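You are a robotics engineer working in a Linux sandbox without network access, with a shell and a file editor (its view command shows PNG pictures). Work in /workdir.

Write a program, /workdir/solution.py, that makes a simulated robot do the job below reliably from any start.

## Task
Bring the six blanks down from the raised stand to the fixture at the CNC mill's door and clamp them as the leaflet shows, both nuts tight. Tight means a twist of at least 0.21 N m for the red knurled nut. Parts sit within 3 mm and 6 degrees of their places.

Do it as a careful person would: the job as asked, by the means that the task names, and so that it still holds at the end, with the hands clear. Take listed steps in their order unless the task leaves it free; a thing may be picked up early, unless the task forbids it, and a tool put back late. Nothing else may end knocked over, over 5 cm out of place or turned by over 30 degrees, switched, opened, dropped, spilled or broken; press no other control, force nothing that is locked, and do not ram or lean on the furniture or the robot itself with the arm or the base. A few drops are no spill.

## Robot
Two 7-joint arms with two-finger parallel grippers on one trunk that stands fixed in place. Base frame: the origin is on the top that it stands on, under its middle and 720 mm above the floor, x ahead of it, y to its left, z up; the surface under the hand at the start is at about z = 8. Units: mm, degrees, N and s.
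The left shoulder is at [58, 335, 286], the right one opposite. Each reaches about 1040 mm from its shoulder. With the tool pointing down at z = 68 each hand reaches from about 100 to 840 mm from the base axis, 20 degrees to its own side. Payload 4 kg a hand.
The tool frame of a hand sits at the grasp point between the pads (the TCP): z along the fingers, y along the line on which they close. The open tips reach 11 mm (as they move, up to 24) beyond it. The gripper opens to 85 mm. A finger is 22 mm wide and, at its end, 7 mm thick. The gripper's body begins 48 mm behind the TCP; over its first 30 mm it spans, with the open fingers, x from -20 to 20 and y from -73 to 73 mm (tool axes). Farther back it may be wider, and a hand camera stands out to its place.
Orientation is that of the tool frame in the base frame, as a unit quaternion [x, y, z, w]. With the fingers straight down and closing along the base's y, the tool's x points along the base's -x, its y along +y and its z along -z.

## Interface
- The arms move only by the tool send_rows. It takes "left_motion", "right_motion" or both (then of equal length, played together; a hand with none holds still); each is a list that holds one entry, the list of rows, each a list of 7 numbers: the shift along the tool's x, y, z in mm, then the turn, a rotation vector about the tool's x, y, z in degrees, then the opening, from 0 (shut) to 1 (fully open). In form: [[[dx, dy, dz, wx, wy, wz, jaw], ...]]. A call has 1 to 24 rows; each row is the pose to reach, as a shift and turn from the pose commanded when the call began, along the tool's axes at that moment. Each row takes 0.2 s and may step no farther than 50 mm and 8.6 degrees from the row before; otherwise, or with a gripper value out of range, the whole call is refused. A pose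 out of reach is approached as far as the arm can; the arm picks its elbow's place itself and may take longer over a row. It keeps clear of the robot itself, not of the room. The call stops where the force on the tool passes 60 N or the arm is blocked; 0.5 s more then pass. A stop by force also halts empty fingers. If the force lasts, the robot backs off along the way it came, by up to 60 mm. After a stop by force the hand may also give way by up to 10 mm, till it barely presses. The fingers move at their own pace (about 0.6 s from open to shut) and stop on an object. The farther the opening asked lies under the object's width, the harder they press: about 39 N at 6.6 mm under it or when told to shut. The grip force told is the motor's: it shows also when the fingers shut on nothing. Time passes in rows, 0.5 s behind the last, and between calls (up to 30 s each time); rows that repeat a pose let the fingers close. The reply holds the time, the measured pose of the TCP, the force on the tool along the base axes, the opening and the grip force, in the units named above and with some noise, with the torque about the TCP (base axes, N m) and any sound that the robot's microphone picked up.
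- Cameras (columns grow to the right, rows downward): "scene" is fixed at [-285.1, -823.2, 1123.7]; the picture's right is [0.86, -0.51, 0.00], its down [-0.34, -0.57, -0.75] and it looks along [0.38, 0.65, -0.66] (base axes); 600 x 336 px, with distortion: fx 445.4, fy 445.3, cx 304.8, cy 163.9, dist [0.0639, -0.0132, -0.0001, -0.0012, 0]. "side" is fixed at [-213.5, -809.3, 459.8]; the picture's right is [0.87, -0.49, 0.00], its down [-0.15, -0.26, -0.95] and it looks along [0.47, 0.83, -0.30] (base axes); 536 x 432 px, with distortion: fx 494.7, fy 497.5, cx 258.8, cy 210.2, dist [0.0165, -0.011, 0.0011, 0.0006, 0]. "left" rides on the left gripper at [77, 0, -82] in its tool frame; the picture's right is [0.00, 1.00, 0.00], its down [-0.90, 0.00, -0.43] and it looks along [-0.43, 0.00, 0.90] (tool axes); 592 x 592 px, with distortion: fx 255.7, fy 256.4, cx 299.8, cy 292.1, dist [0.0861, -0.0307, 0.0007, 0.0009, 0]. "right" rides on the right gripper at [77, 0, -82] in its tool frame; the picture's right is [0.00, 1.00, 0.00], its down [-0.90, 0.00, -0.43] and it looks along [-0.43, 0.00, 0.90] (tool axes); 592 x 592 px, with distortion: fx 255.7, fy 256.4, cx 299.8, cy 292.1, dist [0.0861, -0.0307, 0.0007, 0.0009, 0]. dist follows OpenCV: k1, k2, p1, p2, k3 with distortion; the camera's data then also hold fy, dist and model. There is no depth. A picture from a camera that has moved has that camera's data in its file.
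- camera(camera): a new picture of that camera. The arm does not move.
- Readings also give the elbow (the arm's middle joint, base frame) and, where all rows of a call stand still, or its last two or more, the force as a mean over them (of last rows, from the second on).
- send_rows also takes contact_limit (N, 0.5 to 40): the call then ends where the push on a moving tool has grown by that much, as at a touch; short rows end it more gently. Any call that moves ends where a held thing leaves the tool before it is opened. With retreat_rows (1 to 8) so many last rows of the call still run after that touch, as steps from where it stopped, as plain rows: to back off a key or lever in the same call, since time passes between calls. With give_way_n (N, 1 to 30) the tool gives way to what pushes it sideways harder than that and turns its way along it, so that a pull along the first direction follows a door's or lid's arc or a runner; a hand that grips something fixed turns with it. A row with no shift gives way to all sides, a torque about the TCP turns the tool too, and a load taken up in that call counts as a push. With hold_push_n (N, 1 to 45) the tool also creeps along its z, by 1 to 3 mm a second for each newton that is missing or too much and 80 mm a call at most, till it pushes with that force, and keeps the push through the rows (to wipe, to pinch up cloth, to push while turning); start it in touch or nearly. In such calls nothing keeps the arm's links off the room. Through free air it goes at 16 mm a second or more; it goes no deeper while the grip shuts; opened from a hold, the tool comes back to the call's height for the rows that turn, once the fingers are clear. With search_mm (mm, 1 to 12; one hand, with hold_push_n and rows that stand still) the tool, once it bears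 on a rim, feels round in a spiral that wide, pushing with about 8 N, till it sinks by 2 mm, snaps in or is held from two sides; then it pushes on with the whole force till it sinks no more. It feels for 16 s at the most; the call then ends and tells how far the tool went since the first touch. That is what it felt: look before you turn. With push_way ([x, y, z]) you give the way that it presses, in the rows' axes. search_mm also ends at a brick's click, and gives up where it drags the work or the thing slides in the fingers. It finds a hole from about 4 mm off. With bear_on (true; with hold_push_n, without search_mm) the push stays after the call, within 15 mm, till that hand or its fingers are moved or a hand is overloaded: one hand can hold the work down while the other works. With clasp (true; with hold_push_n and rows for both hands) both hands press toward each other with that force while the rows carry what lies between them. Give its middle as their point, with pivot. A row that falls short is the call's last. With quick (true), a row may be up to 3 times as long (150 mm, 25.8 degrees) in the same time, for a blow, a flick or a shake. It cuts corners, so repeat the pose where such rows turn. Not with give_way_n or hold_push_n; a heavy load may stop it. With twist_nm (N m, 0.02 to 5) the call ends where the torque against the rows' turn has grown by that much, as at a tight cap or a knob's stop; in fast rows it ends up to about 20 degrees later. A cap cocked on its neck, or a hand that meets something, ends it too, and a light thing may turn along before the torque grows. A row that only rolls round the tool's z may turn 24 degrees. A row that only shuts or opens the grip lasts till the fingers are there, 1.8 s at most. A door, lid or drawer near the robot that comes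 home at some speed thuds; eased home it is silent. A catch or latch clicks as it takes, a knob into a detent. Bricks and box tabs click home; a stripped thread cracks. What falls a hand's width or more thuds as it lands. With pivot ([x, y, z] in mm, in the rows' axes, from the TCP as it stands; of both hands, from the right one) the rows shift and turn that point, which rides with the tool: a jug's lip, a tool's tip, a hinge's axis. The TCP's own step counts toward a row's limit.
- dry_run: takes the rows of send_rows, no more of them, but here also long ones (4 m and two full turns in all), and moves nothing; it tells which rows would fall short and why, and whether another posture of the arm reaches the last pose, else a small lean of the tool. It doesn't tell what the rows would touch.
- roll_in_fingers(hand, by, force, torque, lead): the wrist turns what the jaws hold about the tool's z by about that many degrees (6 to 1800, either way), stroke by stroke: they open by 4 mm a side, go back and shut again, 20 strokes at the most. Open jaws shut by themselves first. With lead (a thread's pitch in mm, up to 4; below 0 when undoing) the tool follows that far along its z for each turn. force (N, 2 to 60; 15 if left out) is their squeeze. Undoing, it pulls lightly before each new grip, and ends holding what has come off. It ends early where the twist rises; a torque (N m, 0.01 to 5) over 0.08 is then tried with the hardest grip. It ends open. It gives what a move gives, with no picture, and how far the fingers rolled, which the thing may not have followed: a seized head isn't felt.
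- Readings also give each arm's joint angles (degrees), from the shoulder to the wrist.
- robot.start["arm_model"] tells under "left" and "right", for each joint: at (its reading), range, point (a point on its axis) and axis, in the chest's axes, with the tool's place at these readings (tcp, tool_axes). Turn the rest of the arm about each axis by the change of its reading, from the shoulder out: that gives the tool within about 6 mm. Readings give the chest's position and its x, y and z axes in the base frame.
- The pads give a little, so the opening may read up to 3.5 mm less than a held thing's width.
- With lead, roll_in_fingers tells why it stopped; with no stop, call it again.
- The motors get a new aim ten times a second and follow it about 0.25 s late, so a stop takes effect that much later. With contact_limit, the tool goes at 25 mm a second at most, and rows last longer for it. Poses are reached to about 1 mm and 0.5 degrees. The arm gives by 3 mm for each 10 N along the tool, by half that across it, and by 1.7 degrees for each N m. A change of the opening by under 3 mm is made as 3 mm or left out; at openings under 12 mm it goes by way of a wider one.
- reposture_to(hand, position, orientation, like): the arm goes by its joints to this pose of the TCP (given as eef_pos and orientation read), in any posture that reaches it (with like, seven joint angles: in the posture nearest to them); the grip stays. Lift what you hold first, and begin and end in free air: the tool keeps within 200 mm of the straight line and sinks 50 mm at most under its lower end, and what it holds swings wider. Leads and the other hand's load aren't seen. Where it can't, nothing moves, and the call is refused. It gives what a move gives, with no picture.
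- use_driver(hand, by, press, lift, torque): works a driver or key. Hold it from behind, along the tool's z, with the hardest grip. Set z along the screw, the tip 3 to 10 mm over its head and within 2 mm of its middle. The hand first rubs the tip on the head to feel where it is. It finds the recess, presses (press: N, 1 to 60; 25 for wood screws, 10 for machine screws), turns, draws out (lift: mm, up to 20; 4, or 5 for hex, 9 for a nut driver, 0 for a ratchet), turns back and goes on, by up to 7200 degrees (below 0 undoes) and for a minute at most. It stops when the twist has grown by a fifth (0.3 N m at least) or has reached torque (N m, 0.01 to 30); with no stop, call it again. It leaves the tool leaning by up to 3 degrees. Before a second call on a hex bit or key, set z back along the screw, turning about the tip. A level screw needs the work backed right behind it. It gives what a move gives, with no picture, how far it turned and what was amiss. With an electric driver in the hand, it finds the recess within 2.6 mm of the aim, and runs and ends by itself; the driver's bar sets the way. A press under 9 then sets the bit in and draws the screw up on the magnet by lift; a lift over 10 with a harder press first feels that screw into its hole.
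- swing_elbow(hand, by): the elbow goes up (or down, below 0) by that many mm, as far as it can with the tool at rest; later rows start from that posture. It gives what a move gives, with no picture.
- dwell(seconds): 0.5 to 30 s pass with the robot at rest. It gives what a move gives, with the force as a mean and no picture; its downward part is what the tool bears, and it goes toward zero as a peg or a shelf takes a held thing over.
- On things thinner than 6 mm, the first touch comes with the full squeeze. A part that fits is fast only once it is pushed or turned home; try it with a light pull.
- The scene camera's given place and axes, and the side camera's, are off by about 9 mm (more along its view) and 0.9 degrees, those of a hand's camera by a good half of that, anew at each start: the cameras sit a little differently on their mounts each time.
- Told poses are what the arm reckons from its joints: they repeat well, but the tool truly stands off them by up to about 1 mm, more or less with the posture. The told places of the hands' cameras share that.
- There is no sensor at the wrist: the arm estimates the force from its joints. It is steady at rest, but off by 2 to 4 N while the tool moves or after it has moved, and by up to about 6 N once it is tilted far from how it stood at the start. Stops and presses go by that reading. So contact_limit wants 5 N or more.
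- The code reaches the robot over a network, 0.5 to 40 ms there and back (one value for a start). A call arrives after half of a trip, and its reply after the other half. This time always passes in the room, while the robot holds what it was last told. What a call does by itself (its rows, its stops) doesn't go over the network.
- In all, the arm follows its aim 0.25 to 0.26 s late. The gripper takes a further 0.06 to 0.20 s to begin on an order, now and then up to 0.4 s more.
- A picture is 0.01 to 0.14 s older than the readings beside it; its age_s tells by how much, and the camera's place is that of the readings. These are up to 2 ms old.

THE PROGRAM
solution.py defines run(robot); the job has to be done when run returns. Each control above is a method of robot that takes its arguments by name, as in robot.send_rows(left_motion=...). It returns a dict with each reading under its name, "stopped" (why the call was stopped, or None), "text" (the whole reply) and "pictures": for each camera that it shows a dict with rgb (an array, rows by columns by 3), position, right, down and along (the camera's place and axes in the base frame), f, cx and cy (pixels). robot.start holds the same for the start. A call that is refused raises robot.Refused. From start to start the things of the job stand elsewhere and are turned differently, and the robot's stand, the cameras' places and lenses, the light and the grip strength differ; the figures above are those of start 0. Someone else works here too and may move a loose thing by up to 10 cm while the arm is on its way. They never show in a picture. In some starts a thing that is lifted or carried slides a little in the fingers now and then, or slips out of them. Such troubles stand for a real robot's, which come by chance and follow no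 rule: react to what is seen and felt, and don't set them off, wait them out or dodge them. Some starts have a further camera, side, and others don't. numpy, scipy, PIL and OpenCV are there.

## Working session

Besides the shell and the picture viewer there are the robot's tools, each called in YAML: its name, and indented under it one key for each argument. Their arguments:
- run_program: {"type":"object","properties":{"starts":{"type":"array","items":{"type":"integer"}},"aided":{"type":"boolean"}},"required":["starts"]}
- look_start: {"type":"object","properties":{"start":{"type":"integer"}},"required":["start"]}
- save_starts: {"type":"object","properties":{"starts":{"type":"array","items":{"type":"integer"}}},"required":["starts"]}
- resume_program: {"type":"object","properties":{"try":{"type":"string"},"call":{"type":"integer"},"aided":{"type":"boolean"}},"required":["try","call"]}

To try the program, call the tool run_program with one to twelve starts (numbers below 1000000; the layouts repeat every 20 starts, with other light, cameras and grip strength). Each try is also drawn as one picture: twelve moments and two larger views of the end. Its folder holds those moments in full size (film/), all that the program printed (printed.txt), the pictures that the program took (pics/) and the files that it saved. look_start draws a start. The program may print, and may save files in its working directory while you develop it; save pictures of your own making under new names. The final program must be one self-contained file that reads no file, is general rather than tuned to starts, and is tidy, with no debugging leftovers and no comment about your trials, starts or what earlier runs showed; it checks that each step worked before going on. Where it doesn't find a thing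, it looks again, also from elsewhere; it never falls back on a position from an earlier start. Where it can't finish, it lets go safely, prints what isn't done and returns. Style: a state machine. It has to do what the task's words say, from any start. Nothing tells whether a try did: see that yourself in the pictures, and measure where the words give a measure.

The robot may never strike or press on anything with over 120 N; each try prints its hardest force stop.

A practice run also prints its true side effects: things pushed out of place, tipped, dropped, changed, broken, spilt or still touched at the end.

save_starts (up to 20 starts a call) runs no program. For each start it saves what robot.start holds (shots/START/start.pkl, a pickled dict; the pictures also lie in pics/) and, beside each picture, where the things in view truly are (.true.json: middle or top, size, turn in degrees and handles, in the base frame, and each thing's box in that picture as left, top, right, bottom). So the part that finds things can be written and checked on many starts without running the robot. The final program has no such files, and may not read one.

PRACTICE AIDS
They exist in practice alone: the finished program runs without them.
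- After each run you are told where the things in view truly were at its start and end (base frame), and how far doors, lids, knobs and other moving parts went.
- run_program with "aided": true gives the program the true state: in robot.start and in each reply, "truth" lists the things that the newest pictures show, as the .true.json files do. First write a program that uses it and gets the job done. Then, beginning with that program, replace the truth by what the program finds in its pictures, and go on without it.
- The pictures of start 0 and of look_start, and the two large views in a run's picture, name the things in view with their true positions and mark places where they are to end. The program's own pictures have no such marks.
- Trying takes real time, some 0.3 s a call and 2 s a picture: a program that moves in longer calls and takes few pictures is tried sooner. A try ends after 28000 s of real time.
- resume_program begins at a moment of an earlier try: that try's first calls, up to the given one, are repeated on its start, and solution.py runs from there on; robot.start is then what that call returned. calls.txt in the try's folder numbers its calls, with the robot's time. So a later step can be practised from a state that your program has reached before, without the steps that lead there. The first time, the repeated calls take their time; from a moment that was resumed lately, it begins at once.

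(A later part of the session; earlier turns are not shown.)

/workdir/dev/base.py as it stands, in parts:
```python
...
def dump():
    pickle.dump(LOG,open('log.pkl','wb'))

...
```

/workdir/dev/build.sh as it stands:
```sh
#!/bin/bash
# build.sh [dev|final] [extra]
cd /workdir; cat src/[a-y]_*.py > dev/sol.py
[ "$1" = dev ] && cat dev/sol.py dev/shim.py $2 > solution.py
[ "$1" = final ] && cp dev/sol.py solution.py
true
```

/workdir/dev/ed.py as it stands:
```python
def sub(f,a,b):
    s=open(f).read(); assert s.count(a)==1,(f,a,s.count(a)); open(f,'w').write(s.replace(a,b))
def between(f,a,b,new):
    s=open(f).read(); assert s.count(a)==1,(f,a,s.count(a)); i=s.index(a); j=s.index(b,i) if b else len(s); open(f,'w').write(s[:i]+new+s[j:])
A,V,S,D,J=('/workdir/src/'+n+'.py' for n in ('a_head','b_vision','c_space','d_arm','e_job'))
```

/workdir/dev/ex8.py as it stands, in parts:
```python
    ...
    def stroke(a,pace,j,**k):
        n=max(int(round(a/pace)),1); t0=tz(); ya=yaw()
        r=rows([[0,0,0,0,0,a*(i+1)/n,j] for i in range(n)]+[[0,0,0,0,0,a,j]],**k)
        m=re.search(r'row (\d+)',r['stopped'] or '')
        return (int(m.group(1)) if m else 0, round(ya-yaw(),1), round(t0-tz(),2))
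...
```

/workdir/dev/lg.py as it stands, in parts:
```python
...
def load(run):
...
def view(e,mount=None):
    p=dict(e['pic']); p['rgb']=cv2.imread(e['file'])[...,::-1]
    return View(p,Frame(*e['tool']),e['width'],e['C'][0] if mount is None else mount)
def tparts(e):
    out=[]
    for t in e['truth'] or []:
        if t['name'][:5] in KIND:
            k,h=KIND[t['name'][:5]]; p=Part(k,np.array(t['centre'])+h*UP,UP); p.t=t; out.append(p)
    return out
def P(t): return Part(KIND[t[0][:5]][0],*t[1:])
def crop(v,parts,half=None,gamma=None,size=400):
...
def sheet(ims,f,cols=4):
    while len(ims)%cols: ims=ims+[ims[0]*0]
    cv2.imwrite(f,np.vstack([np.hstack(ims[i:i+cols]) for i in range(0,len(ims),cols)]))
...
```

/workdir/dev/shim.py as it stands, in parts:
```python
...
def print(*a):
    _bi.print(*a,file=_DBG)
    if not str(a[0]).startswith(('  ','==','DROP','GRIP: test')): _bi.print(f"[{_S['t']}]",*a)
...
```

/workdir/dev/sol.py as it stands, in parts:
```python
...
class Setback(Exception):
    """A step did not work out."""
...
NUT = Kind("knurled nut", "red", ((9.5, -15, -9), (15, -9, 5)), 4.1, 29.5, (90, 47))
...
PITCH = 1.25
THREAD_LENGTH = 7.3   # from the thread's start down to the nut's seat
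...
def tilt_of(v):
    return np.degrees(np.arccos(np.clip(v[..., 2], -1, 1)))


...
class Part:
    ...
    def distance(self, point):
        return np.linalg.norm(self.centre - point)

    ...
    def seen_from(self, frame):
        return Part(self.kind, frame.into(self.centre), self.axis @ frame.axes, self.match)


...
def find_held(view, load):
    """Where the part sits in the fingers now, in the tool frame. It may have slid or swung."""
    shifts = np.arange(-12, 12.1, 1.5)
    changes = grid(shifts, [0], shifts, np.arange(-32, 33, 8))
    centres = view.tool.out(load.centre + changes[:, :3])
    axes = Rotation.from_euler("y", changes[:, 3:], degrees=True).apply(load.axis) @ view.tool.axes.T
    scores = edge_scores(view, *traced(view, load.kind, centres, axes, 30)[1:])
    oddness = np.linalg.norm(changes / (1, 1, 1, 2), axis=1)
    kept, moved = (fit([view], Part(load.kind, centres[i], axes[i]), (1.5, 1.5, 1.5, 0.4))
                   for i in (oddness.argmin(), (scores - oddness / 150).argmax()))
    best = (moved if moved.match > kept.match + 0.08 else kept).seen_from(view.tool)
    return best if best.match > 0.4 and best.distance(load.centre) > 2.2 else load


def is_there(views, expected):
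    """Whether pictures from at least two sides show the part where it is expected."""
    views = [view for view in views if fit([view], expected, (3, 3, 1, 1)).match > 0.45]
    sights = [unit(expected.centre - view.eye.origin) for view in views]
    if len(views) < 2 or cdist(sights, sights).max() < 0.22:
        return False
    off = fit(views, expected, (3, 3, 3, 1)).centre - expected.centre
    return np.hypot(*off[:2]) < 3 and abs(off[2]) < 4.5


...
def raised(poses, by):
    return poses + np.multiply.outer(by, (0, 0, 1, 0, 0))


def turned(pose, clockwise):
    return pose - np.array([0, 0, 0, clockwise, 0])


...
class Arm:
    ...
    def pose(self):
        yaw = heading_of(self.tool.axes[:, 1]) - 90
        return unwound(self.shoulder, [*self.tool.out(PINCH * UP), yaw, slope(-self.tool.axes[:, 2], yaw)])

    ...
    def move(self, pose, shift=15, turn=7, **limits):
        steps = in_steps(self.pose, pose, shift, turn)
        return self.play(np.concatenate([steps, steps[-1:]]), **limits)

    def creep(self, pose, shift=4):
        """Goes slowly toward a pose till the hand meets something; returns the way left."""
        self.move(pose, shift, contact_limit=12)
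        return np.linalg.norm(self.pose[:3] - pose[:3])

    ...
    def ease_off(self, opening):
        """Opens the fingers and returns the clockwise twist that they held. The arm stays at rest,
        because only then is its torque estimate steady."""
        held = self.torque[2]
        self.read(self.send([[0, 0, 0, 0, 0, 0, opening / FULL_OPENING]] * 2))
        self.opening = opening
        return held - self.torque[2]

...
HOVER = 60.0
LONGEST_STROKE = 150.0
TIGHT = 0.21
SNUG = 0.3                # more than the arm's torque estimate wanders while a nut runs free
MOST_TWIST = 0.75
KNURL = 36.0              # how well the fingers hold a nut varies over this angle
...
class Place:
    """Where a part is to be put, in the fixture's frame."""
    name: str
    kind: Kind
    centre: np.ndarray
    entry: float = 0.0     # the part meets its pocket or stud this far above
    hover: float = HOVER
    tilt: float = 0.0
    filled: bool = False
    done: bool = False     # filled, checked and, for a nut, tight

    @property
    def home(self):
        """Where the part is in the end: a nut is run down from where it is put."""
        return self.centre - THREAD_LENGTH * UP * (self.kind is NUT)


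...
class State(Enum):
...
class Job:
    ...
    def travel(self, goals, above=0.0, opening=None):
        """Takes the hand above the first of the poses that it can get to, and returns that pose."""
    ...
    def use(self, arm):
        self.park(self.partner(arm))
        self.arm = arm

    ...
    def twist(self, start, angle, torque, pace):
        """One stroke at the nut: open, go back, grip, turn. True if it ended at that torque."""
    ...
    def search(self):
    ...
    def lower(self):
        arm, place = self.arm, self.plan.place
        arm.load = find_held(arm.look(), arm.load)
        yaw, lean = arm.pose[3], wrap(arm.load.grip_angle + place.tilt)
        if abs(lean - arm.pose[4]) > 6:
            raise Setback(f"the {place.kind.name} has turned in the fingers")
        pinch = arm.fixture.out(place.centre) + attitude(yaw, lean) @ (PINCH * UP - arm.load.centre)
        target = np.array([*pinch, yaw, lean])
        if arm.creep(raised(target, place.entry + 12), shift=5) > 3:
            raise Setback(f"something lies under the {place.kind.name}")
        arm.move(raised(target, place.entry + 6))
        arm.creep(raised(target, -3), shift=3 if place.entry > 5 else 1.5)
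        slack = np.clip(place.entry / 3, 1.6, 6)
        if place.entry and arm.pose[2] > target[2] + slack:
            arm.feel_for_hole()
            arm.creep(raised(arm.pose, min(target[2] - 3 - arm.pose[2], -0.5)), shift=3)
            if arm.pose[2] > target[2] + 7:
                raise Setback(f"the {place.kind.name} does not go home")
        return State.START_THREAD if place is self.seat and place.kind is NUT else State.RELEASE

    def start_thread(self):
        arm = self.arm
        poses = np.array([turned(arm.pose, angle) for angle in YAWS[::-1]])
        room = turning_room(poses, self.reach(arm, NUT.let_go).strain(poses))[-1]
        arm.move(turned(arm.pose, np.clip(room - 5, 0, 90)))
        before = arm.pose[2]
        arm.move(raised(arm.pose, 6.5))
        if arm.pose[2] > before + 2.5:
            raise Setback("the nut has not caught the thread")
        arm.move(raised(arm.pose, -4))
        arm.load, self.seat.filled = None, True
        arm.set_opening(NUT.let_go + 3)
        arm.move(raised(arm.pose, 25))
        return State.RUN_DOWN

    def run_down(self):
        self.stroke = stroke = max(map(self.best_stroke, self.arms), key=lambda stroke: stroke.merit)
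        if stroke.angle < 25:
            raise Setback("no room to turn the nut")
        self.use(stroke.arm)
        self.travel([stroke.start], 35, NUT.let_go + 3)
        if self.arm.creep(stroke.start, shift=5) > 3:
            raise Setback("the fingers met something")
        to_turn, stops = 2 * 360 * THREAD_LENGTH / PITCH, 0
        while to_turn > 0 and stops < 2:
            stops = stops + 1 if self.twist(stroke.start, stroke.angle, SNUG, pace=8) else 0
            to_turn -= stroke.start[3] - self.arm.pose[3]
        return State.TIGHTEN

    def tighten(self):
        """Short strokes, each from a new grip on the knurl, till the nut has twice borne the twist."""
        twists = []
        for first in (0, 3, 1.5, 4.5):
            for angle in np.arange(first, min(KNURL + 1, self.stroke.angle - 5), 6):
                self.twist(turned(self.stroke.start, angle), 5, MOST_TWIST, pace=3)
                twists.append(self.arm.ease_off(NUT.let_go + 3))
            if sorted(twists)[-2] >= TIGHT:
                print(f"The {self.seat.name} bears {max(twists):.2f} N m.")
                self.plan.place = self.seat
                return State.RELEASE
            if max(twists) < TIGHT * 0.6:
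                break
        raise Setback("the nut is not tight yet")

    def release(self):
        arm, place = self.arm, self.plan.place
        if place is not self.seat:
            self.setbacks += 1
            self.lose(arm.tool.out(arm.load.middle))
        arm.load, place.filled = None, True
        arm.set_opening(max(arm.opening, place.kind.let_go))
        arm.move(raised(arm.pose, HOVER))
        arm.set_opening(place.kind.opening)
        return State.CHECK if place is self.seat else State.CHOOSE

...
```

```bash
cd /workdir && grep -h "HELD" runs/01[2-9]*/debug.txt runs/02*/debug.txt | wc -l; grep "HELD" runs/0[012]*/debug.txt | grep -v ' same ' | sed -E 's/runs\///; s/\/debug.txt: *HELD//; s/(knurl|steel|brass|bell )\[[^]]*\] tilt[0-9]+@-?[0-9]+//g' | cut -c1-220; echo; python - <<'E'
import re,glob,numpy as np
E=[]
for f in glob.glob('runs/01[2-9]*/debug.txt')+glob.glob('runs/02*/debug.txt'):
    for l in open(f):
        if 'HELD' in l and ' same ' in l and 'err[' in l:
            e=np.array(re.search(r'err\[([^\]]*)\]',l)[1].split(),float)
            if np.linalg.norm(e)>2.8: print(f,l.strip()[:170])
        m=re.search(r'THERE (True|False) \[([^\]]*)\].* (steel|brass|bell |knurl)\[.*err\[([^\]]*)\] t(\d+)',l)
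        if m: E.append((m[1],m[3],*np.array(m[2].split(),float),*np.array(m[4].split(),float),int(m[5]),f.split('/')[1]))
for k in ('steel','brass','bell ','knurl'):
    A=np.array([e[2:8] for e in E if e[1]==k and np.linalg.norm(e[5:8])<3.5])
    print(k,len(A),'lateral',np.percentile(np.hypot(A[:,0],A[:,1]),[50,90,99,100]).round(1),'z',np.percentile(A[:,2],[0,1,50,99,100]).round(1))
print([e for e in E if np.linalg.norm(e[5:8])>=3.5])
E
```

```text
412
012_start22 was [ 0.4  0.  15.8] 25.2 now [-1.6 -0.3 16.8] 25.8   m0.96 <steel err[ 1.1  0.4 -1.2] t1> PRIOR  m0.00 <steel err[ 0.2 -0.8  0.6] t1>
012_start31 was [-0.6  0.  15.8] 25.1 now [-1.7  0.3 17.7] 24.5   m0.98 <steel err[ 0.3  1.2 -2.6] t0> PRIOR  m0.00 <steel err[ 0.6  0.9 -0.3] t0>
012_start35 was [-0.   0.  16.5] 25.1 now [-2.9  0.7 20. ] 24.9   m0.95 <red k err[ 0.3 -0.6 -4.4] t0> PRIOR  m0.00 <red k err[-1.  -0.1 -0. ] t0>
013_start34 was [-0.1  0.  15.9] 25.3 now [ 5.6 -0.1 10.1] 9.3   m0.83 <steel err[ 0.4 -1.2 -0.5] t17> PRIOR  m0.00 <steel err[ 3.8 -5.8 -8.7] t17>
013_start34 was [ 0.3  0.  16.2] 25.2 now [-5.   0.8 21.2] 32.9   m0.46 <steel err[ 0.6 -5.8 -7.6] t0> PRIOR  m0.00 <steel err[-0.6 -1.8 -0.9] t0>
013_start34 was [ 0.1  0.  15.6] 25.0 now [-5.3  0.5 21.8] 33.0   m0.76 <red k err[ 2.  -2.3 -7.9] t179> PRIOR  m0.00 <red k err[-0.5 -0.5 -0. ] t179>
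013_start34 was [-0.5  0.  16. ] 25.2 now [-7.5  0.8 26. ] 17.3   m0.85 <red k err[  1.9  -0.6 -11.5] t175> PRIOR  m0.00 <red k err[ 0.4 -0.8  0.4] t175>
013_start34 was [ 0.3  0.  16.7] 10.0 now [-3.8  0.2 22.9] 9.9   m0.79 <red k err[-1.9 -1.  -7.6] t180> PRIOR  m0.00 <red k err[ 0.9 -0.3 -0.7] t180>
013_start36 was [-0.3  0.  15.8] 10.0 now [-2.9 -0.3 20. ] 9.9   m0.87 <red k err[ 2.2  1.7 -4.4] t0> PRIOR  m0.00 <red k err[0.8 0.4 0.2] t0>
013_start37 was [-0.5  0.  16.3] 25.1 now [-1.2 -0.4  7.7] 8.8   m0.93 <steel err[ 0.  -1.1  0.3] t18> PRIOR  m0.00 <steel err[-0.2  0.  -7.6] t18>
013_start37 was [-1.2 -0.4  7.7] 8.8 now [-4.1 -0.3 13.4] 8.7   m0.93 <steel err[-0.9 -0.3  0.6] t1> PRIOR  m0.00 <steel err[-0.   1.6  6.7] t1>
013_start37 was [-0.5  0.  15.5] 24.9 now [-12.8  -0.   18.7] 56.8   m0.53 <steel err[  3.9  13.  -12.4] t24> PRIOR  m0.00 <steel err[-0.2 -2.  -5.9] t24>
013_start38 was [ 0.1  0.  16.7] 25.2 now [-3.1  0.6 19.8] 25.1   m0.95 <red k err[ 2.3 -1.7 -5.2] t1> PRIOR  m0.00 <red k err[ 0.9 -1.  -1. ] t1>
013_start38 was [-0.   0.  16.8] 25.0 now [-9.7  0.5 27.1] 25.0   m0.80 <red k err[  3.8  -2.5 -13.8] t180> PRIOR  m0.00 <red k err[ 0.1 -0.  -0.3] t180>
013_start38 was [ 0.1  0.  16. ] 24.7 now [-9.5  0.2 26.8] 24.7   m0.79 <red k err[  4.7  -2.7 -14.4] t180> PRIOR  m0.00 <red k err[ 0.8 -1.1 -0.6] t180>
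013_start39 was [-0.4  0.  16.7] 24.8 now [-1.5 -1.  18.6] 24.3   m0.98 <steel err[-0.4 -1.9 -2.8] t0> PRIOR  m0.00 <steel err[ 0.5 -1.4 -0.5] t0>
013_start39 was [-0.7  0.  16.3] 25.0 now [-4.5 -0.  19.4] 24.4   m0.96 <steel err[ 1.5  2.5 -5.1] t0> PRIOR  m0.00 <steel err[ 1.2  0.5 -0.7] t0>
013_start39 was [-0.1  0.  17.1] 34.8 now [-9.1 -1.  28.9] 35.7   m0.98 <brass err[-2.5 -0.6 -3.1] t0> PRIOR  m0.00 <brass err[-1.2 -0.9 11.7] t0>
013_start40 was [-0.1  0.  15.8] 23.2 now [-7.3  0.9 24.5] 23.2   m0.72 <steel err[ 1.  -1.  -3.6] t2> PRIOR  m0.00 <steel err[-1.1  1.5  7.2] t2>
013_start40 was [-0.2  0.  16.3] 25.3 now [-2.9  0.5 19.8] 25.0   m0.93 <steel err[ 1.4 -0.4 -4.4] t0> PRIOR  m0.00 <steel err[ 0.4 -0.1 -0. ] t0>
013_start44 was [-0.1  0.  16.7] 25.0 now [-0.6  0.1 14.5] 24.6   m0.94 <steel err[-2.3 -0.2 -3.3] t1> PRIOR  m0.00 <steel err[-1.   0.1 -5.1] t1>
013_start44 was [-0.1  0.  16. ] 25.2 now [-1.4  0.8 18.6] 32.4   m0.91 <steel err[ 1.6 -0.7 -2.9] t5> PRIOR  m0.00 <steel err[ 0.6  0.7 -0.1] t5>
013_start44 was [ 0.   0.  16.2] 24.9 now [-9.4  0.8 27. ] 24.8   m0.73 <red k err[  3.6  -2.  -14.4] t180> PRIOR  m0.00 <red k err[ 0.4  0.6 -0.7] t180>
013_start44 was [-0.1  0.  16. ] 25.6 now [-5.2  0.1 22.5] 17.7   m0.85 <red k err[ 1.   1.1 -6.7] t174> PRIOR  m0.00 <red k err[0.5 0.2 1.3] t174>
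016_start24 was [-0.4  0.  16.3] 19.8 now [-9.1  0.6 17.5] 19.5   m0.79 <red k err[ 2.9 -0.  -4.8] t2> PRIOR  m0.00 <red k err[-4.7  1.4 -0.8] t2>
016_start25 was [ 0.2  0.  16. ] 25.0 now [-1.7  0.4 17.3] 25.1   m0.81 <red k err[ 1.3 -0.  -2.2] t1> PRIOR  m0.00 <red k err[ 0.2  0.5 -0.2] t1>
016_start25 was [-1.6  0.  20.3] -71.1 now [ 3.4 -0.3 12.3] -47.2   m0.41 <red k err[-1.7  2.   6.6] t89> PRIOR  m0.00 <red k err[-3.1  3.  -0.7] t89>
016_start25 was [-0.   0.  15.3] 43.3 now [-1.8  0.2 16.9] 43.3   m0.95 <red k err[ 0.8 -0.1 -2.1] t2> PRIOR  m0.00 <red k err[ 0.6 -0.2  0.2] t2>
016_start26 was [-4.3  0.  22. ] -130.2 now [-9.5 -0.2 27. ] -130.4   m0.89 <red k err[ 5.5 -2.7  0.3] t90> PRIOR  m0.00 <red k err[-0.9  0.5  0.7] t90>
016_start26 was [-0.4  0.  16.2] 47.5 now [-5.6  0.7 21.9] 47.5   m0.81 <red k err[-1.4 -1.5 -5.1] t2> PRIOR  m0.00 <red k err[-1.4 -0.4  2.6] t2>
016_start26 was [-0.2  0.  15.9] 24.8 now [-1.9 -0.1 17.4] 24.8   m0.82 <red k err[ 0.2 -0.2 -0.6] t0> PRIOR  m0.00 <red k err[-0.3  0.5  1.5] t0>
016_start26 was [-0.4  0.  15.8] 20.0 now [-3.7  0.2 19.9] 19.8   m0.94 <red k err[ 2.   0.1 -4.1] t0> PRIOR  m0.00 <red k err[0.4 0.  0.9] t0>
016_start32 was [-0.4  0.  15.7] 20.2 now [-2.1  0.2 21. ] 20.4   m0.90 <bell  err[-0.2 -0.4  0.7] t0> PRIOR  m0.00 <bell  err[-0.5 -0.2  6.3] t0>
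016_start32 was [ 0.2  0.  16.2] -88.4 now [-5.   0.5 21.7] -88.7   m0.77 <red k err[-3.9  1.9 -6.3] t92> PRIOR  m0.00 <red k err[ 0.7 -0.2 -0.7] t92>
016_start32 was [-0.5  0.  16. ] 45.7 now [-1.1 -0.2 18.2] 45.7   m0.98 <red k err[-0.4  0.8 -2. ] t1> PRIOR  m0.00 <red k err[-1.5  1.3 -0.1] t1>
016_start32 was [-1.   0.  16.5] 25.0 now [-4.1 -0.5 21. ] 24.8   m0.93 <red k err[ 2.  -1.9 -5.3] t2> PRIOR  m0.00 <red k err[ 1.6 -0.9  0.1] t2>
016_start33 was [-8.5  0.  20.5] -120.2 now [-13.6  -0.7  21.4] -120.1   m0.84 <red k err[-3.5 -2.8  0.9] t90> PRIOR  m0.00 <red k err[ 0.2  0.5 -0.8] t90>
016_start33 was [ 0.3  0.  16.2] 20.1 now [-1.3  0.1 18.5] 19.9   m0.87 <red k err[ 1.9 -0.3 -2.5] t1> PRIOR  m0.00 <red k err[ 1.3 -0.5  0.2] t1>
016_start43 was [-0.   0.  15.8] 25.1 now [-2.  -0.1 17.7] 24.9   m0.89 <red k err[-0.2  0.7 -2.9] t0> PRIOR  m0.00 <red k err[-0.9  1.4 -0.4] t0>
016_start51 was [-0.4  0.  15.8] 25.4 now [-4.6 -0.1 22.2] 24.8   m1.00 <steel err[ 0.6  1.2 -2.6] t1> PRIOR  m0.00 <steel err[0.2 0.4 5.1] t1>
019_start16 was [-0.2  0.  15.6] 25.0 now [-2.8  0.4 17.9] 24.5   m0.98 <steel err[ 1.   2.5 -2.9] t0> PRIOR  m0.00 <steel err[0.8 1.2 0.4] t0>
019_start16TW 0.10
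019_start16TW 0.08
019_start16TW 0.05
019_start16TW 0.16
019_start16TW 0.16
019_start16TW 0.14
019_start16TW 0.12
019_start16TW 0.22
019_start16TW 0.09
019_start16TW -0.01
019_start16TW 0.18
019_start16TW 0.32
019_start16TW 0.18
019_start16TW 0.05
019_start16TW -0.09
019_start16TW 0.28
019_start16TW 0.26
019_start16TW 0.13
019_start16TW 0.15
019_start16TW 0.08
019_start24 was [ 0.5  0.  16.1] 24.5 now [ 2.   0.  19.9] 24.3   m0.85 <brass err[-0.7 -0.4  4.8] t5> PRIOR  m0.00 <brass err[0.9 2.  7.7] t5>
019_start24TW 0.01
019_start24TW 0.09
019_start24TW 0.05
019_start24TW 0.25
019_start24TW 0.38
019_start24TW 0.42
019_start24TW 0.27
019_start24TW 0.18
019_start24TW 0.24
019_start24TW 0.28
019_start24TW 0.40
019_start24TW 0.23
019_start24TW 0.18
019_start24TW 0.00
019_start30TW -0.03
019_start30TW 0.24
019_start30TW 0.31
019_start30TW 0.24
019_start30TW 0.17
019_start30TW 0.03
019_start30TW -0.02
019_start30TW 0.06
019_start30TW 0.25
019_start30TW 0.42
019_start30TW 0.13
019_start30TW 0.23
019_start30TW 0.06
019_start30TW 0.14
019_start31TW 0.03
019_start31TW 0.30
019_start31TW 0.13
019_start31TW 0.04
019_start31TW 0.17
019_start31TW 0.04
019_start31TW 0.24
019_start31TW 0.12
019_start31TW -0.01
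019_start31TW 0.17
019_start31TW 0.32
019_start31TW 0.18
019_start31TW 0.05
019_start31TW 0.04
019_start31TW 0.08
019_start31TW 0.08
019_start31TW 0.18
019_start31TW 0.29
019_start31TW 0.25
019_start31TW 0.19
019_start32 was [ 1.   0.  16.3] 25.0 now [-1.7  0.4 19.4] 24.5   m0.98 <steel err[ 0.9  1.6 -3.5] t0> PRIOR  m0.00 <steel err[0.4 0.6 0.5] t0>
019_start48 was [ 0.   0.  16.1] 25.0 now [-2.6  0.5 18. ] 24.5   m0.98 <steel err[ 1.2  2.2 -2.9] t0> PRIOR  m0.00 <steel err[ 1.   0.6 -0.1] t0>
020_start21 was [ 0.3  0.  15.8] 24.9 now [-2.1 -0.3 16.9] 24.6   m0.94 <steel err[ 0.8  2.  -2.3] t0> PRIOR  m0.00 <steel err[-0.2  0.7 -0.3] t0>
020_start27 was [ 0.1  0.  15.3] 25.0 now [-2.4  0.3 17.7] 24.6   m1.00 <steel err[ 1.4 -1.6 -3. ] t0> PRIOR  m0.00 <steel err[ 0.4 -0.9  0.2] t0>
020_start37 was [-0.4  0.  16.5] 25.2 now [-2.7 -1.  18.9] 24.9   m0.86 <steel err[-0.3 -2.4 -3. ] t0> PRIOR  m0.00 <steel err[-0.1 -1.   0.2] t0>
022_start54 was [-4.6  0.  20.2] -134.7 now [-6.7  0.  21. ] -134.8   m0.76 <red k err[-0.2 -0.2  1. ] t90> PRIOR  m0.00 <red k err[-1.  -2.1  0.1] t90>
022_start55 was [-0.3  0.  16.2] 45.4 now [-6.5  0.2 25.3] 45.7   m0.70 <bell  err[ -1.   -0.4 -11.4] t3> PRIOR  m0.00 <bell  err[-0.2 -2.3 -0.6] t3>
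022_start56 was [-0.3  0.  16.2] 25.0 now [-2.3 -0.2 19. ] 24.8   m0.93 <red k err[ 0.2 -0.9 -3. ] t0> PRIOR  m0.00 <red k err[-0.1 -0.4  0.4] t0>
022_start56 was [-0.2  0.  16.1] 24.8 now [-11.4  -0.3  28. ] 32.8   m0.92 <red k err[  4.6  -4.7 -15.4] t1> PRIOR  m0.00 <red k err[ 0.3 -0.7  0. ] t1>
022_start57 was [ 0.1  0.  15.4] 24.8 now [-1.6  0.1 18.8] 24.7   m0.91 <red k err[-1.   1.3 -4. ] t0> PRIOR  m0.00 <red k err[-0.8  1.3 -0.2] t0>

runs/012_start31/debug.txt HELD was [-0.5  0.  16.1] 35.0 now [-0.5  0.  16.1] 35.0 same brass[195.9 213.  180.6] tilt0@-176 m0.97 <brass err[ 1.9 -2.   0.6] t0>
runs/013_start38/debug.txt HELD was [-0.1  0.  15.5] 31.6 now [-0.1  0.  15.5] 31.6 same knurl[214.8 281.7 161.9] tilt6@-145 m0.60 <red k err[-0.8  1.  -3.1] t79>
runs/013_start38/debug.txt HELD was [-9.7  0.5 27.1] 25.0 now [-9.7  0.5 27.1] 25.0 same knurl[213.9 278.  148. ] tilt0@14 m0.80 <red k err[ -0.1  -5.  -14. ] t180>
runs/013_start38/debug.txt HELD was [-9.7  0.5 27.1] 25.0 now [-9.7  0.5 27.1] 25.0 same knurl[212.1  92.1  60.2] tilt0@158 m0.80 <red k err[ -0.9   3.1 -12.8] t180>
runs/013_start38/debug.txt HELD was [-9.5  0.2 26.8] 24.7 now [-9.5  0.2 26.8] 24.7 same knurl[212.4 279.3 148.5] tilt0@4 m0.79 <red k err[ -0.7  -3.7 -14.5] t180>
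runs/013_start38/debug.txt HELD was [-9.5  0.2 26.8] 24.7 now [-9.5  0.2 26.8] 24.7 same knurl[215.8 278.2 148.1] tilt0@11 m0.79 <red k err[  1.7  -4.8 -13.9] t180>
runs/013_start38/debug.txt HELD was [-9.5  0.2 26.8] 24.7 now [-9.5  0.2 26.8] 24.7 same knurl[213.4  22.3  60.5] tilt0@176 m0.79 <red k err[ -0.6   3.3 -13.5] t180>
runs/013_start34/debug.txt HELD was [-5.   0.8 21.2] 32.9 now [-5.   0.8 21.2] 32.9 same steel[250.6 413.9 174.3] tilt0@109 m0.46 <steel err[ 1.6 -4.2 -7.7] t7>
runs/013_start34/debug.txt HELD was [-5.   0.8 21.2] 32.9 now [-5.   0.8 21.2] 32.9 same steel[212.7  19.2  86.2] tilt0@116 m0.46 <steel err[-3.3  0.2 -7.8] t1>
runs/013_start34/debug.txt HELD was [-5.3  0.5 21.8] 33.0 now [-5.3  0.5 21.8] 33.0 same knurl[214.6 282.6 154.3] tilt0@-150 m0.76 <red k err[ 1.6 -2.4 -8.7] t172>
runs/013_start34/debug.txt HELD was [-5.3  0.5 21.8] 33.0 now [-5.3  0.5 21.8] 33.0 same knurl[212.9 282.  153.8] tilt0@37 m0.76 <red k err[-1.1 -2.  -8.2] t172>
runs/013_start34/debug.txt HELD was [-5.3  0.5 21.8] 33.0 now [-5.3  0.5 21.8] 33.0 same knurl[152.5  89.4  67. ] tilt0@-3 m0.76 <red k err[-1.5  0.4 -8. ] t172>
runs/013_start34/debug.txt HELD was [-7.5  0.8 26. ] 17.3 now [-7.5  0.8 26. ] 17.3 same knurl[216.5 285.  150.3] tilt1@-66 m0.85 <red k err[  2.5   1.1 -10.7] t178>
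runs/013_start34/debug.txt HELD was [-7.5  0.8 26. ] 17.3 now [-7.5  0.8 26. ] 17.3 same knurl[216.8 285.4 149.6] tilt1@-70 m0.85 <red k err[  2.8   1.5 -10.4] t177>
runs/013_start34/debug.txt HELD was [-7.5  0.8 26. ] 17.3 now [-7.5  0.8 26. ] 17.3 same knurl[211.6  93.5  63. ] tilt1@9 m0.85 <red k err[ -2.5   2.5 -10. ] t177>
runs/013_start34/debug.txt HELD was [-3.8  0.2 22.9] 9.9 now [-3.8  0.2 22.9] 9.9 same knurl[211.6 284.9 155. ] tilt0@-94 m0.79 <red k err[-1.4  0.9 -7. ] t180>
runs/013_start34/debug.txt HELD was [-3.8  0.2 22.9] 9.9 now [-3.8  0.2 22.9] 9.9 same knurl[214.4 285.8 154.2] tilt0@156 m0.79 <red k err[ 0.4  1.8 -6.8] t180>
runs/013_start34/debug.txt HELD was [-3.8  0.2 22.9] 9.9 now [-3.8  0.2 22.9] 9.9 same knurl[216.5  20.8  67.8] tilt0@117 m0.79 <red k err[ 1.5  0.7 -7.2] t180>
runs/016_start33/debug.txt HELD was [-0.2  0.  15.6] 46.4 now [-0.2  0.  15.6] 46.4 same brass[248.9 418.2 181.3] tilt0@-144 m0.78 <brass err[-0.   3.2 -0.7] t3>
runs/016_start25/debug.txt HELD was [ 3.4 -0.3 12.3] -47.2 now [ 3.4 -0.3 12.3] -47.2 same knurl[213.   41.1  80. ] tilt90@133 m0.41 <red k err[-4.6  2.4  5. ] t113>
runs/013_start37/debug.txt HELD was [-12.8  -0.   18.7] 56.8 now [-12.8  -0.   18.7] 56.8 same steel[151.4  84.5  81.4] tilt0@-3 m0.53 <steel err[ -1.7  -4.5 -18.6] t56>
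runs/013_start36/debug.txt HELD was [-2.9 -0.3 20. ] 9.9 now [-2.9 -0.3 20. ] 9.9 same knurl[210.4  20.4  70.3] tilt0@-101 m0.87 <red k err[-2.6  1.4 -4.7] t0>
runs/016_start24/debug.txt HELD was [-9.1  0.6 17.5] 19.5 now [-9.1  0.6 17.5] 19.5 same knurl[217.1 309.5 157.2] tilt0@86 m0.79 <red k err[ 2.1 -2.5 -4.8] t2>
runs/016_start24/debug.txt HELD was [-9.1  0.6 17.5] 19.5 now [-9.1  0.6 17.5] 19.5 same knurl[265.1  -6.   70.4] tilt0@-47 m0.79 <red k err[-2.9  1.  -4.6] t2>
runs/019_start31/debug.txt HELD was [-0.3  0.  16.3] 35.0 now [-0.3  0.  16.3] 35.0 same brass[195.4 213.4 180.8] tilt1@-161 m1.00 <brass err[ 1.6 -2.6  1.8] t0>
runs/019_start31/debug.txt HELD was [ 0.2  0.  15.7] 25.0 now [ 0.2  0.  15.7] 25.0 same bell [213.5 314.6 182.1] tilt0@-96 m0.81 <bell  err[ 1.6 -2.4 -0.9] t0>
runs/019_start31/debug.txt HELD was [ 0.4  0.  15.9] 20.3 now [ 0.4  0.  15.9] 20.3 same bell [213.  182.1 182.1] tilt1@-80 m0.86 <bell  err[ 2.9 -0.7 -0.9] t1>
runs/019_start31/debug.txt HELD was [ 0.5  0.  15.8] 20.3 now [ 0.5  0.  15.8] 20.3 same knurl[212.7 182.6 161.1] tilt0@45 m0.91 <red k err[ 2.6 -1.4 -0.9] t0>
runs/013_start44/debug.txt HELD was [-1.4  0.8 18.6] 32.4 now [-1.4  0.8 18.6] 32.4 same steel[250.6 316.4 177.9] tilt0@51 m0.91 <steel err[ 0.6 -0.6 -3.1] t2>
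runs/013_start44/debug.txt HELD was [-1.4  0.8 18.6] 32.4 now [-1.4  0.8 18.6] 32.4 same steel[273.1 -79.7  91.1] tilt0@45 m0.91 <steel err[-0.9  0.3 -3.9] t3>
runs/013_start44/debug.txt HELD was [-9.4  0.8 27. ] 24.8 now [-9.4  0.8 27. ] 24.8 same knurl[211.3 180.7 147.8] tilt0@-175 m0.73 <red k err[ -2.7  -3.3 -13.2] t180>
runs/013_start44/debug.txt HELD was [-9.4  0.8 27. ] 24.8 now [-9.4  0.8 27. ] 24.8 same knurl[210.4 -76.8  60.7] tilt0@-90 m0.73 <red k err[ -3.6   3.2 -14.3] t180>
runs/013_start44/debug.txt HELD was [ 0.3  0.  15.8] 22.7 now [ 0.3  0.  15.8] 22.7 same knurl[213.8 185.2 161.6] tilt3@-48 m0.79 <red k err[ 1.6  2.4 -3.3] t138>
runs/013_start44/debug.txt HELD was [ 0.3  0.  15.8] 22.7 now [ 0.3  0.  15.8] 22.7 same knurl[153.8  -9.8  74.8] tilt3@-58 m0.79 <red k err[ 2.6  2.4 -4.1] t139>
runs/013_start44/debug.txt HELD was [-5.2  0.1 22.5] 17.7 now [-5.2  0.1 22.5] 17.7 same knurl[215.5 186.1 154. ] tilt1@114 m0.85 <red k err[ 1.6  1.  -7. ] t178>
runs/013_start44/debug.txt HELD was [-5.2  0.1 22.5] 17.7 now [-5.2  0.1 22.5] 17.7 same knurl[216.8 186.  154.5] tilt1@100 m0.85 <red k err[ 1.8  0.9 -7.5] t178>
runs/013_start44/debug.txt HELD was [-5.2  0.1 22.5] 17.7 now [-5.2  0.1 22.5] 17.7 same knurl[217.4 -78.3  66.7] tilt1@126 m0.85 <red k err[ 2.4  0.6 -7.3] t178>
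runs/020_start33/debug.txt HELD was [-0.2  0.  16.8] 24.8 now [-0.2  0.  16.8] 24.8 same steel[194.8 385.9 180.1] tilt0@156 m0.95 <steel err[0.9 2.9 0.1] t0>
runs/022_start56/debug.txt HELD was [-0.6  0.  16.5] 24.9 now [-0.6  0.  16.5] 24.9 same brass[195.8 254.8 179.9] tilt0@83 m0.90 <brass err[ 0.8 -2.2  4.9] t1>
runs/022_start56/debug.txt HELD was [-11.4  -0.3  28. ] 32.8 now [-11.4  -0.3  28. ] 32.8 same knurl[214.2 281.3 145.2] tilt0@-89 m0.92 <red k err[  2.2  -3.6 -16.8] t9>
runs/022_start56/debug.txt HELD was [-11.4  -0.3  28. ] 32.8 now [-11.4  -0.3  28. ] 32.8 same knurl[211.2 282.4 145.7] tilt0@-36 m0.92 <red k err[ -2.9  -2.6 -16.3] t8>
runs/022_start56/debug.txt HELD was [-11.4  -0.3  28. ] 32.8 now [-11.4  -0.3  28. ] 32.8 same knurl[210.2  91.7  58.2] tilt0@71 m0.92 <red k err[ -3.8   1.6 -15.8] t8>
runs/022_start54/debug.txt HELD was [-0.4  0.  16.2] 25.0 now [-0.4  0.  16.2] 25.0 same brass[196.2 252.9 180.6] tilt0@-31 m0.92 <brass err[ 0.1 -2.1  3.6] t3>
runs/022_start54/debug.txt HELD was [ 0.3  0.  15.9] 24.8 now [ 0.3  0.  15.9] 24.8 same bell [212.8 416.3 181.7] tilt0@-80 m0.81 <bell  err[ 0.8 -0.7  4.7] t1>
runs/022_start54/debug.txt HELD was [ 0.   0.  15.6] 58.2 now [ 0.   0.  15.6] 58.2 same knurl[214.7  89.9  74.9] tilt12@150 m0.78 <red k err[ 0.6  0.4 -5. ] t2>
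runs/020_start29/debug.txt HELD was [-0.6  0.  16.9] -119.6 now [-0.6  0.  16.9] -119.6 same steel[212.8  89.7  74.8] tilt104@-125 m0.83 <steel err[-1.  -1.5  2.4] t94>
steel 169 lateral [0.6 1.4 2.9 8.1] z [-21.2  -3.8   0.7   4.    5. ]
brass 126 lateral [0.6 1.4 2.4 2.6] z [-2.6 -2.3  0.9  3.4  4.6]
bell  82 lateral [0.7 1.9 3.9 3.9] z [-2.  -1.3  1.6  6.   6.9]
knurl 48 lateral [0.5 1.1 1.5 1.5] z [-2.4 -2.3 -0.2  2.1  2.8]
[('True', 'steel', np.float64(0.9), np.float64(-2.2), np.float64(4.1), np.float64(-2.3), np.float64(4.1), np.float64(-4.1), 12, '013_start36')]
```

```bash
cd /workdir && bash dev/build.sh none && cd dev && cat > h9.py <<'E'
from lg import *
import sol,os,sys
from multiprocessing import Pool
def cases():
    out=[]
    for d in sorted(glob.glob('../runs/01[2369]_*')+glob.glob('../runs/02*')):
        if not os.path.exists(d+'/log.pkl'): continue
        run=d.split('/')[-1]; L=load(run)
        for i,e in enumerate(L):
            if 'held' in e and e['truth'] and L[i-1]['state']=='APPROACH': out.append((run,i,e))
    return out
def one(c):
    run,i,e=c; v=view(e); l=P(e['held'][0]); res=[]; f=sol.fit
    def fit2(*a):
        res.append(f(*a)); return res[-1]
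    sol.fit=fit2; o=find_held(v,l); sol.fit=f
    w=lambda p:Part(p.kind,v.tool.out(p.centre),v.tool.axes@p.axis,p.match)
    t=min(tparts(e),key=lambda p:np.linalg.norm(p.t['centre']-w(l).middle)).t
    er=lambda p:(*(p.middle-t['centre']),tilt_of(p.axis)-t['tilt'],p.match)
    return run,i,l.kind.name[:5],er(w(l)),er(w(o)),[er(p) for p in res]
if __name__=='__main__':
    with Pool(2) as P_: R=P_.map(one,cases(),4)
    R=[r for r in R if abs(r[3][3])<40]
    pickle.dump(R,open('/tmp/h9.pkl','wb')); print(len(R))
    s=lambda e:f'lat{np.hypot(*e[:2]):.1f} z{e[2]:.1f} t{e[3]:.0f} m{e[4]:.2f}'
    for r in R:
        if any(np.hypot(*e[:2])>3.3 or abs(e[2])>4.5 or abs(e[3])>5 for e in r[3:5]): print(r[0],r[1],r[2],'prior',s(r[3])[:-6],'| out',s(r[4]),'|',' '.join(f'{e[4]:.2f}' for e in r[5]))
    for k in (3,4):
        A=np.array([r[k] for r in R]); print('lat',np.percentile(np.hypot(A[:,0],A[:,1]),[50,90,99]),'z',np.percentile(abs(A[:,2]),[50,90,99]))
E
python h9.py; python - <<'E'
from lg import *
ims=[]
for run,i in (('022_start56',65),('022_start55',None)):
    L=load(run)
    if i is None: i=[j for j,e in enumerate(L) if 'held' in e and e['held'][1][1][2]>24][0]
    e=L[i]; v=view(e); w=lambda p:Part(p.kind,v.tool.out(p.centre),v.tool.axes@p.axis)
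    a,b=w(P(e['held'][0])),w(P(e['held'][1])); ims.append(crop(v,[a,b],size=320)); a.hide=1; ims.append(crop(v,[a],size=320))
sheet(ims,'../v/h9.png')
E
```

```text
292
013_start34 33 steel prior lat1.8 z-0.9 t0 | out lat5.8 z-7.6 t8 m0.46 | 0.27 0.46
013_start38 109 knurl prior lat1.3 z-1.0 t-1 | out lat2.9 z-5.2 t-1 m0.95 | 0.85 0.95
013_start39 21 steel prior lat1.3 z-0.7 t0 | out lat3.0 z-5.1 t1 m0.96 | 0.83 0.96
013_start39 39 brass prior lat1.5 z11.7 t0 | out lat2.6 z-3.1 t1 m0.98 | 0.63 0.98
013_start40 17 steel prior lat1.9 z7.2 t2 | out lat1.5 z-3.6 t2 m0.72 | 0.47 0.72
016_start24 69 knurl prior lat4.9 z-0.8 t-2 | out lat2.9 z-4.8 t-2 m0.79 | 0.16 0.79
016_start25 65 knurl prior lat4.3 z-0.7 t1 | out lat2.7 z6.6 t-23 m0.41 | 0.21 0.41
016_start26 86 knurl prior lat1.1 z0.7 t-0 | out lat6.1 z0.3 t-0 m0.89 | 0.74 0.89
016_start26 91 knurl prior lat1.5 z2.6 t10 | out lat2.0 z-5.1 t10 m0.81 | 0.72 0.81
016_start26 108 knurl prior lat1.9 z0.8 t10 | out lat1.9 z0.8 t10 m0.79 | 0.66 0.66
016_start32 60 bell  prior lat0.6 z6.3 t0 | out lat0.4 z0.7 t0 m0.90 | 0.76 0.90
016_start32 84 knurl prior lat0.8 z-0.7 t-2 | out lat4.3 z-6.3 t-2 m0.77 | 0.68 0.77
016_start32 94 knurl prior lat1.8 z0.1 t-2 | out lat2.7 z-5.3 t-1 m0.93 | 0.73 0.93
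016_start33 72 knurl prior lat0.5 z-0.8 t0 | out lat4.5 z0.9 t0 m0.84 | 0.38 0.84
016_start51 15 steel prior lat0.5 z5.1 t-1 | out lat1.4 z-2.6 t-0 m1.00 | 0.84 1.00
019_start24 52 brass prior lat2.2 z7.7 t-5 | out lat0.8 z4.8 t-5 m0.85 | 0.53 0.85
020_start29 203 steel prior lat1.9 z2.4 t10 | out lat1.9 z2.4 t10 m0.83 | 0.29 0.81
022_start54 35 bell  prior lat1.0 z4.7 t-1 | out lat1.0 z4.7 t-1 m0.81 | 0.82 0.85
022_start54 61 knurl prior lat0.7 z-5.0 t10 | out lat0.7 z-5.0 t10 m0.78 | 0.60 0.60
022_start55 42 bell  prior lat2.3 z-0.6 t-3 | out lat1.1 z-11.4 t-3 m0.70 | 0.60 0.70
022_start56 23 brass prior lat2.3 z4.9 t-1 | out lat2.3 z4.9 t-1 m0.90 | 0.76 0.82
022_start56 65 knurl prior lat0.7 z0.0 t-1 | out lat6.6 z-15.4 t7 m0.92 | 0.77 0.92
lat [0.93 2.05 3.04] z [0.37 1.08 6.38]
lat [1.   2.39 4.59] z [0.4  2.74 6.66]
```

View /workdir/v/h9.png

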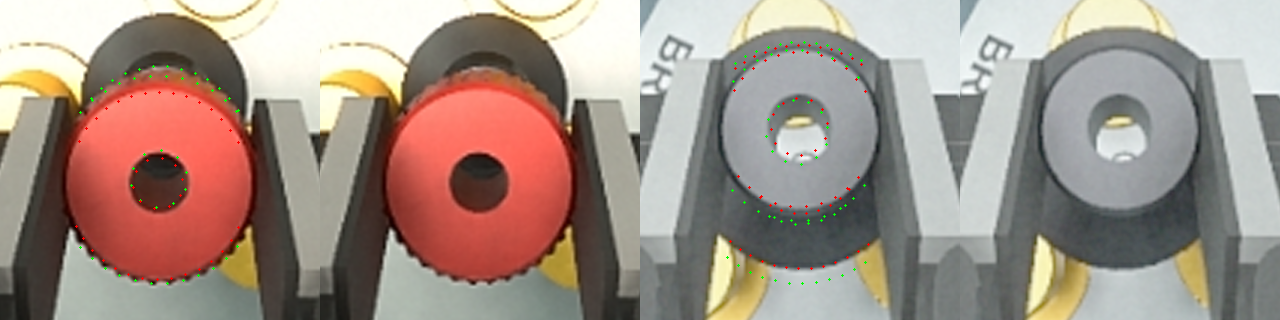

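```bash
cd /workdir/dev && python - <<'E'
from ed import *
sub(V,"""    best = (moved if moved.match > kept.match + 0.08 else kept).seen_from(view.tool)
""","""    doubt = 0.05 + moved.distance(kept.centre) / 70
    best = (moved if moved.match > kept.match + doubt else kept).seen_from(view.tool)
""")
sub(V,"np.hypot(*off[:2]) < 3 and abs(off[2]) < 4.5","max(np.hypot(*off[:2]), abs(off[2])) < 4.5")
sub(J,"""LONGEST_STROKE = 150.0
""","""LONGEST_STROKE = 150.0
FULL_RUN = 1.05 * 360 * THREAD_LENGTH / PITCH    # the hand's turn that brings a nut down to its seat
""")
sub(J,"SNUG = 0.3                # more than the arm's torque estimate wanders while a nut runs free",
      "SNUG = 0.3                # the arm's torque estimate seldom wanders this far while a nut runs free")
sub(J,"""    filled: bool = False
    done""","""    to_turn: float = FULL_RUN
    filled: bool = False
    done""")
sub(J,"""        arm.creep(raised(target, -3), shift=3 if place.entry > 5 else 1.5)
""","""        sag = max(target[2] - place.centre[2], 0)    # one picture tells this poorly, so touch decides
        arm.creep(raised(target, -3 - sag), shift=3 if place.entry > 5 else 1.5)
""")
sub(J,"""        arm.move(turned(arm.pose, np.clip(room - 5, 0, 90)))
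""","""        angle = np.clip(room - 5, 0, 90)
        arm.move(turned(arm.pose, angle))
        self.seat.to_turn = FULL_RUN - angle
""")
between(J,"    def run_down(self):","    def release(self):",'''    def run_down(self):
        """The torque estimate can stop a stroke by chance, so the turns are counted as well."""
        seat = self.seat
        self.stroke = stroke = max(map(self.best_stroke, self.arms), key=lambda stroke: stroke.merit)
        if stroke.angle < 25:
            raise Setback("no room to turn the nut")
        self.use(stroke.arm)
        self.travel([stroke.start], 35, NUT.let_go + 3)
        if self.arm.creep(stroke.start, shift=5) > 3:
            raise Setback("the fingers met something")
        stops = 0
        while stops < (6 if seat.to_turn > 0 else 2) and seat.to_turn > -720:
            stops = stops + 1 if self.twist(stroke.start, stroke.angle, SNUG, pace=8) else 0
            seat.to_turn -= stroke.start[3] - self.arm.pose[3]
        return State.TIGHTEN

    def tighten(self):
        """Short strokes, each from a new grip on the knurl, till the nut has twice borne the twist."""
        twists = []
        for first in (0, 3, 1.5, 4.5):
            for angle in np.arange(first, min(KNURL + 1, self.stroke.angle - 5), 6):
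                self.twist(turned(self.stroke.start, angle), 5, MOST_TWIST, pace=3)
                twists.append(self.arm.ease_off(NUT.let_go + 3))
            if np.mean(twists) < TIGHT / 3:
                break
            borne = sorted(twists)[-2]
            if borne >= TIGHT:
                print(f"The {self.seat.name} bears {borne:.2f} N m.")
                self.plan.place = self.seat
                return State.RELEASE
        self.seat.to_turn = max(self.seat.to_turn, 360)
        raise Setback("the nut is not tight yet")

''')
E
cd .. && bash dev/build.sh none && cd dev && python h9.py | tail -16; grep -A6 "== LOWER.*nut" ../runs/022_start5[57]/debug.txt | grep contact_limit | sed -E 's/ q\[[^]]*\] el[0-9]+//' | cut -c20-190
```

```text
016_start24 69 knurl prior lat4.9 z-0.8 t-2 | out lat2.9 z-4.8 t-2 m0.79 | 0.16 0.79
016_start25 65 knurl prior lat4.3 z-0.7 t1 | out lat2.7 z6.6 t-23 m0.41 | 0.21 0.41
016_start26 86 knurl prior lat1.1 z0.7 t-0 | out lat6.1 z0.3 t-0 m0.89 | 0.74 0.89
016_start26 91 knurl prior lat1.5 z2.6 t10 | out lat2.6 z0.4 t10 m0.72 | 0.72 0.81
016_start26 108 knurl prior lat1.9 z0.8 t10 | out lat1.9 z0.8 t10 m0.79 | 0.66 0.66
016_start32 60 bell  prior lat0.6 z6.3 t0 | out lat0.4 z0.7 t0 m0.90 | 0.76 0.90
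016_start32 94 knurl prior lat1.8 z0.1 t-2 | out lat2.7 z-5.3 t-1 m0.93 | 0.73 0.93
016_start33 72 knurl prior lat0.5 z-0.8 t0 | out lat4.5 z0.9 t0 m0.84 | 0.38 0.84
016_start51 15 steel prior lat0.5 z5.1 t-1 | out lat1.4 z-2.6 t-0 m1.00 | 0.84 1.00
019_start24 52 brass prior lat2.2 z7.7 t-5 | out lat0.8 z4.8 t-5 m0.85 | 0.53 0.85
020_start29 203 steel prior lat1.9 z2.4 t10 | out lat1.9 z2.4 t10 m0.83 | 0.29 0.81
022_start54 35 bell  prior lat1.0 z4.7 t-1 | out lat1.0 z4.7 t-1 m0.81 | 0.82 0.85
022_start54 61 knurl prior lat0.7 z-5.0 t10 | out lat0.7 z-5.0 t10 m0.78 | 0.60 0.60
022_start56 23 brass prior lat2.3 z4.9 t-1 | out lat2.3 z4.9 t-1 m0.90 | 0.76 0.82
lat [0.93 2.05 3.04] z [0.37 1.08 6.38]
lat [0.97 2.34 3.3 ] z [0.4  2.42 5.17]
/debug.txt-  468.5 r [211.7 414.  150.8 -50.1  24.9] w29.4 g44.0 F[ 0.3  1.3 -0.3] Tz0.22 {'contact_limit': 12} 
/debug.txt-  471.7 r [212.3 415.1 134.8 -50.   25.3] w29.1 g43.9 F[-0.1 -0.7  5.5] Tz0.2 {'contact_limit': 12} 
/debug.txt-  802.3 r [ 211.1  283.1  150.6 -100.    10.7] w30.1 g44.3 F[-0.2  0.   0.9] Tz0.2 {'contact_limit': 12} 
/debug.txt-  805.5 r [ 212.4  283.1  135.2 -100.    10.2] w30.1 g43.1 F[ 0.1 -1.9  5.8] Tz0.2 {'contact_limit': 12} 
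/debug.txt-  399.5 l [212.9 415.  152.7 115.2  24.7] w29.9 g24.9 F[-0.7  3.2  0.4] Tz0.49 {'contact_limit': 12} 
/debug.txt-  402.7 l [212.5 414.6 136.2 115.1  24.7] w29.9 g25.3 F[-0.1  1.  -1.4] Tz0.2 {'contact_limit': 12} 
/debug.txt-  768.6 r [212.4 283.2 149.3 -39.9  24.9] w29.9 g25.2 F[-1.5 -1.2 -0.4] Tz-0.15 {'contact_limit': 12} 
/debug.txt-  772.0 r [213.9 283.3 134.9 -40.1  24.7] w29.9 g24.5 F[ 2.1 -3.5  4.7] Tz0.02 {'contact_limit': 12} 
```

```bash
cd /workdir && bash dev/build.sh dev && cd dev && python smoke.py 3 | tail -3; df -h /workdir | tail -1
```

```text
[595.4] The knurled nut over the steel blanks bears 0.30 N m.
[807.3] The knurled nut over the brass blanks bears 0.30 N m.
[822.1] The fixture is loaded and both nuts are tight.
/dev/vda        252G  5.0G   77G   7% /
```

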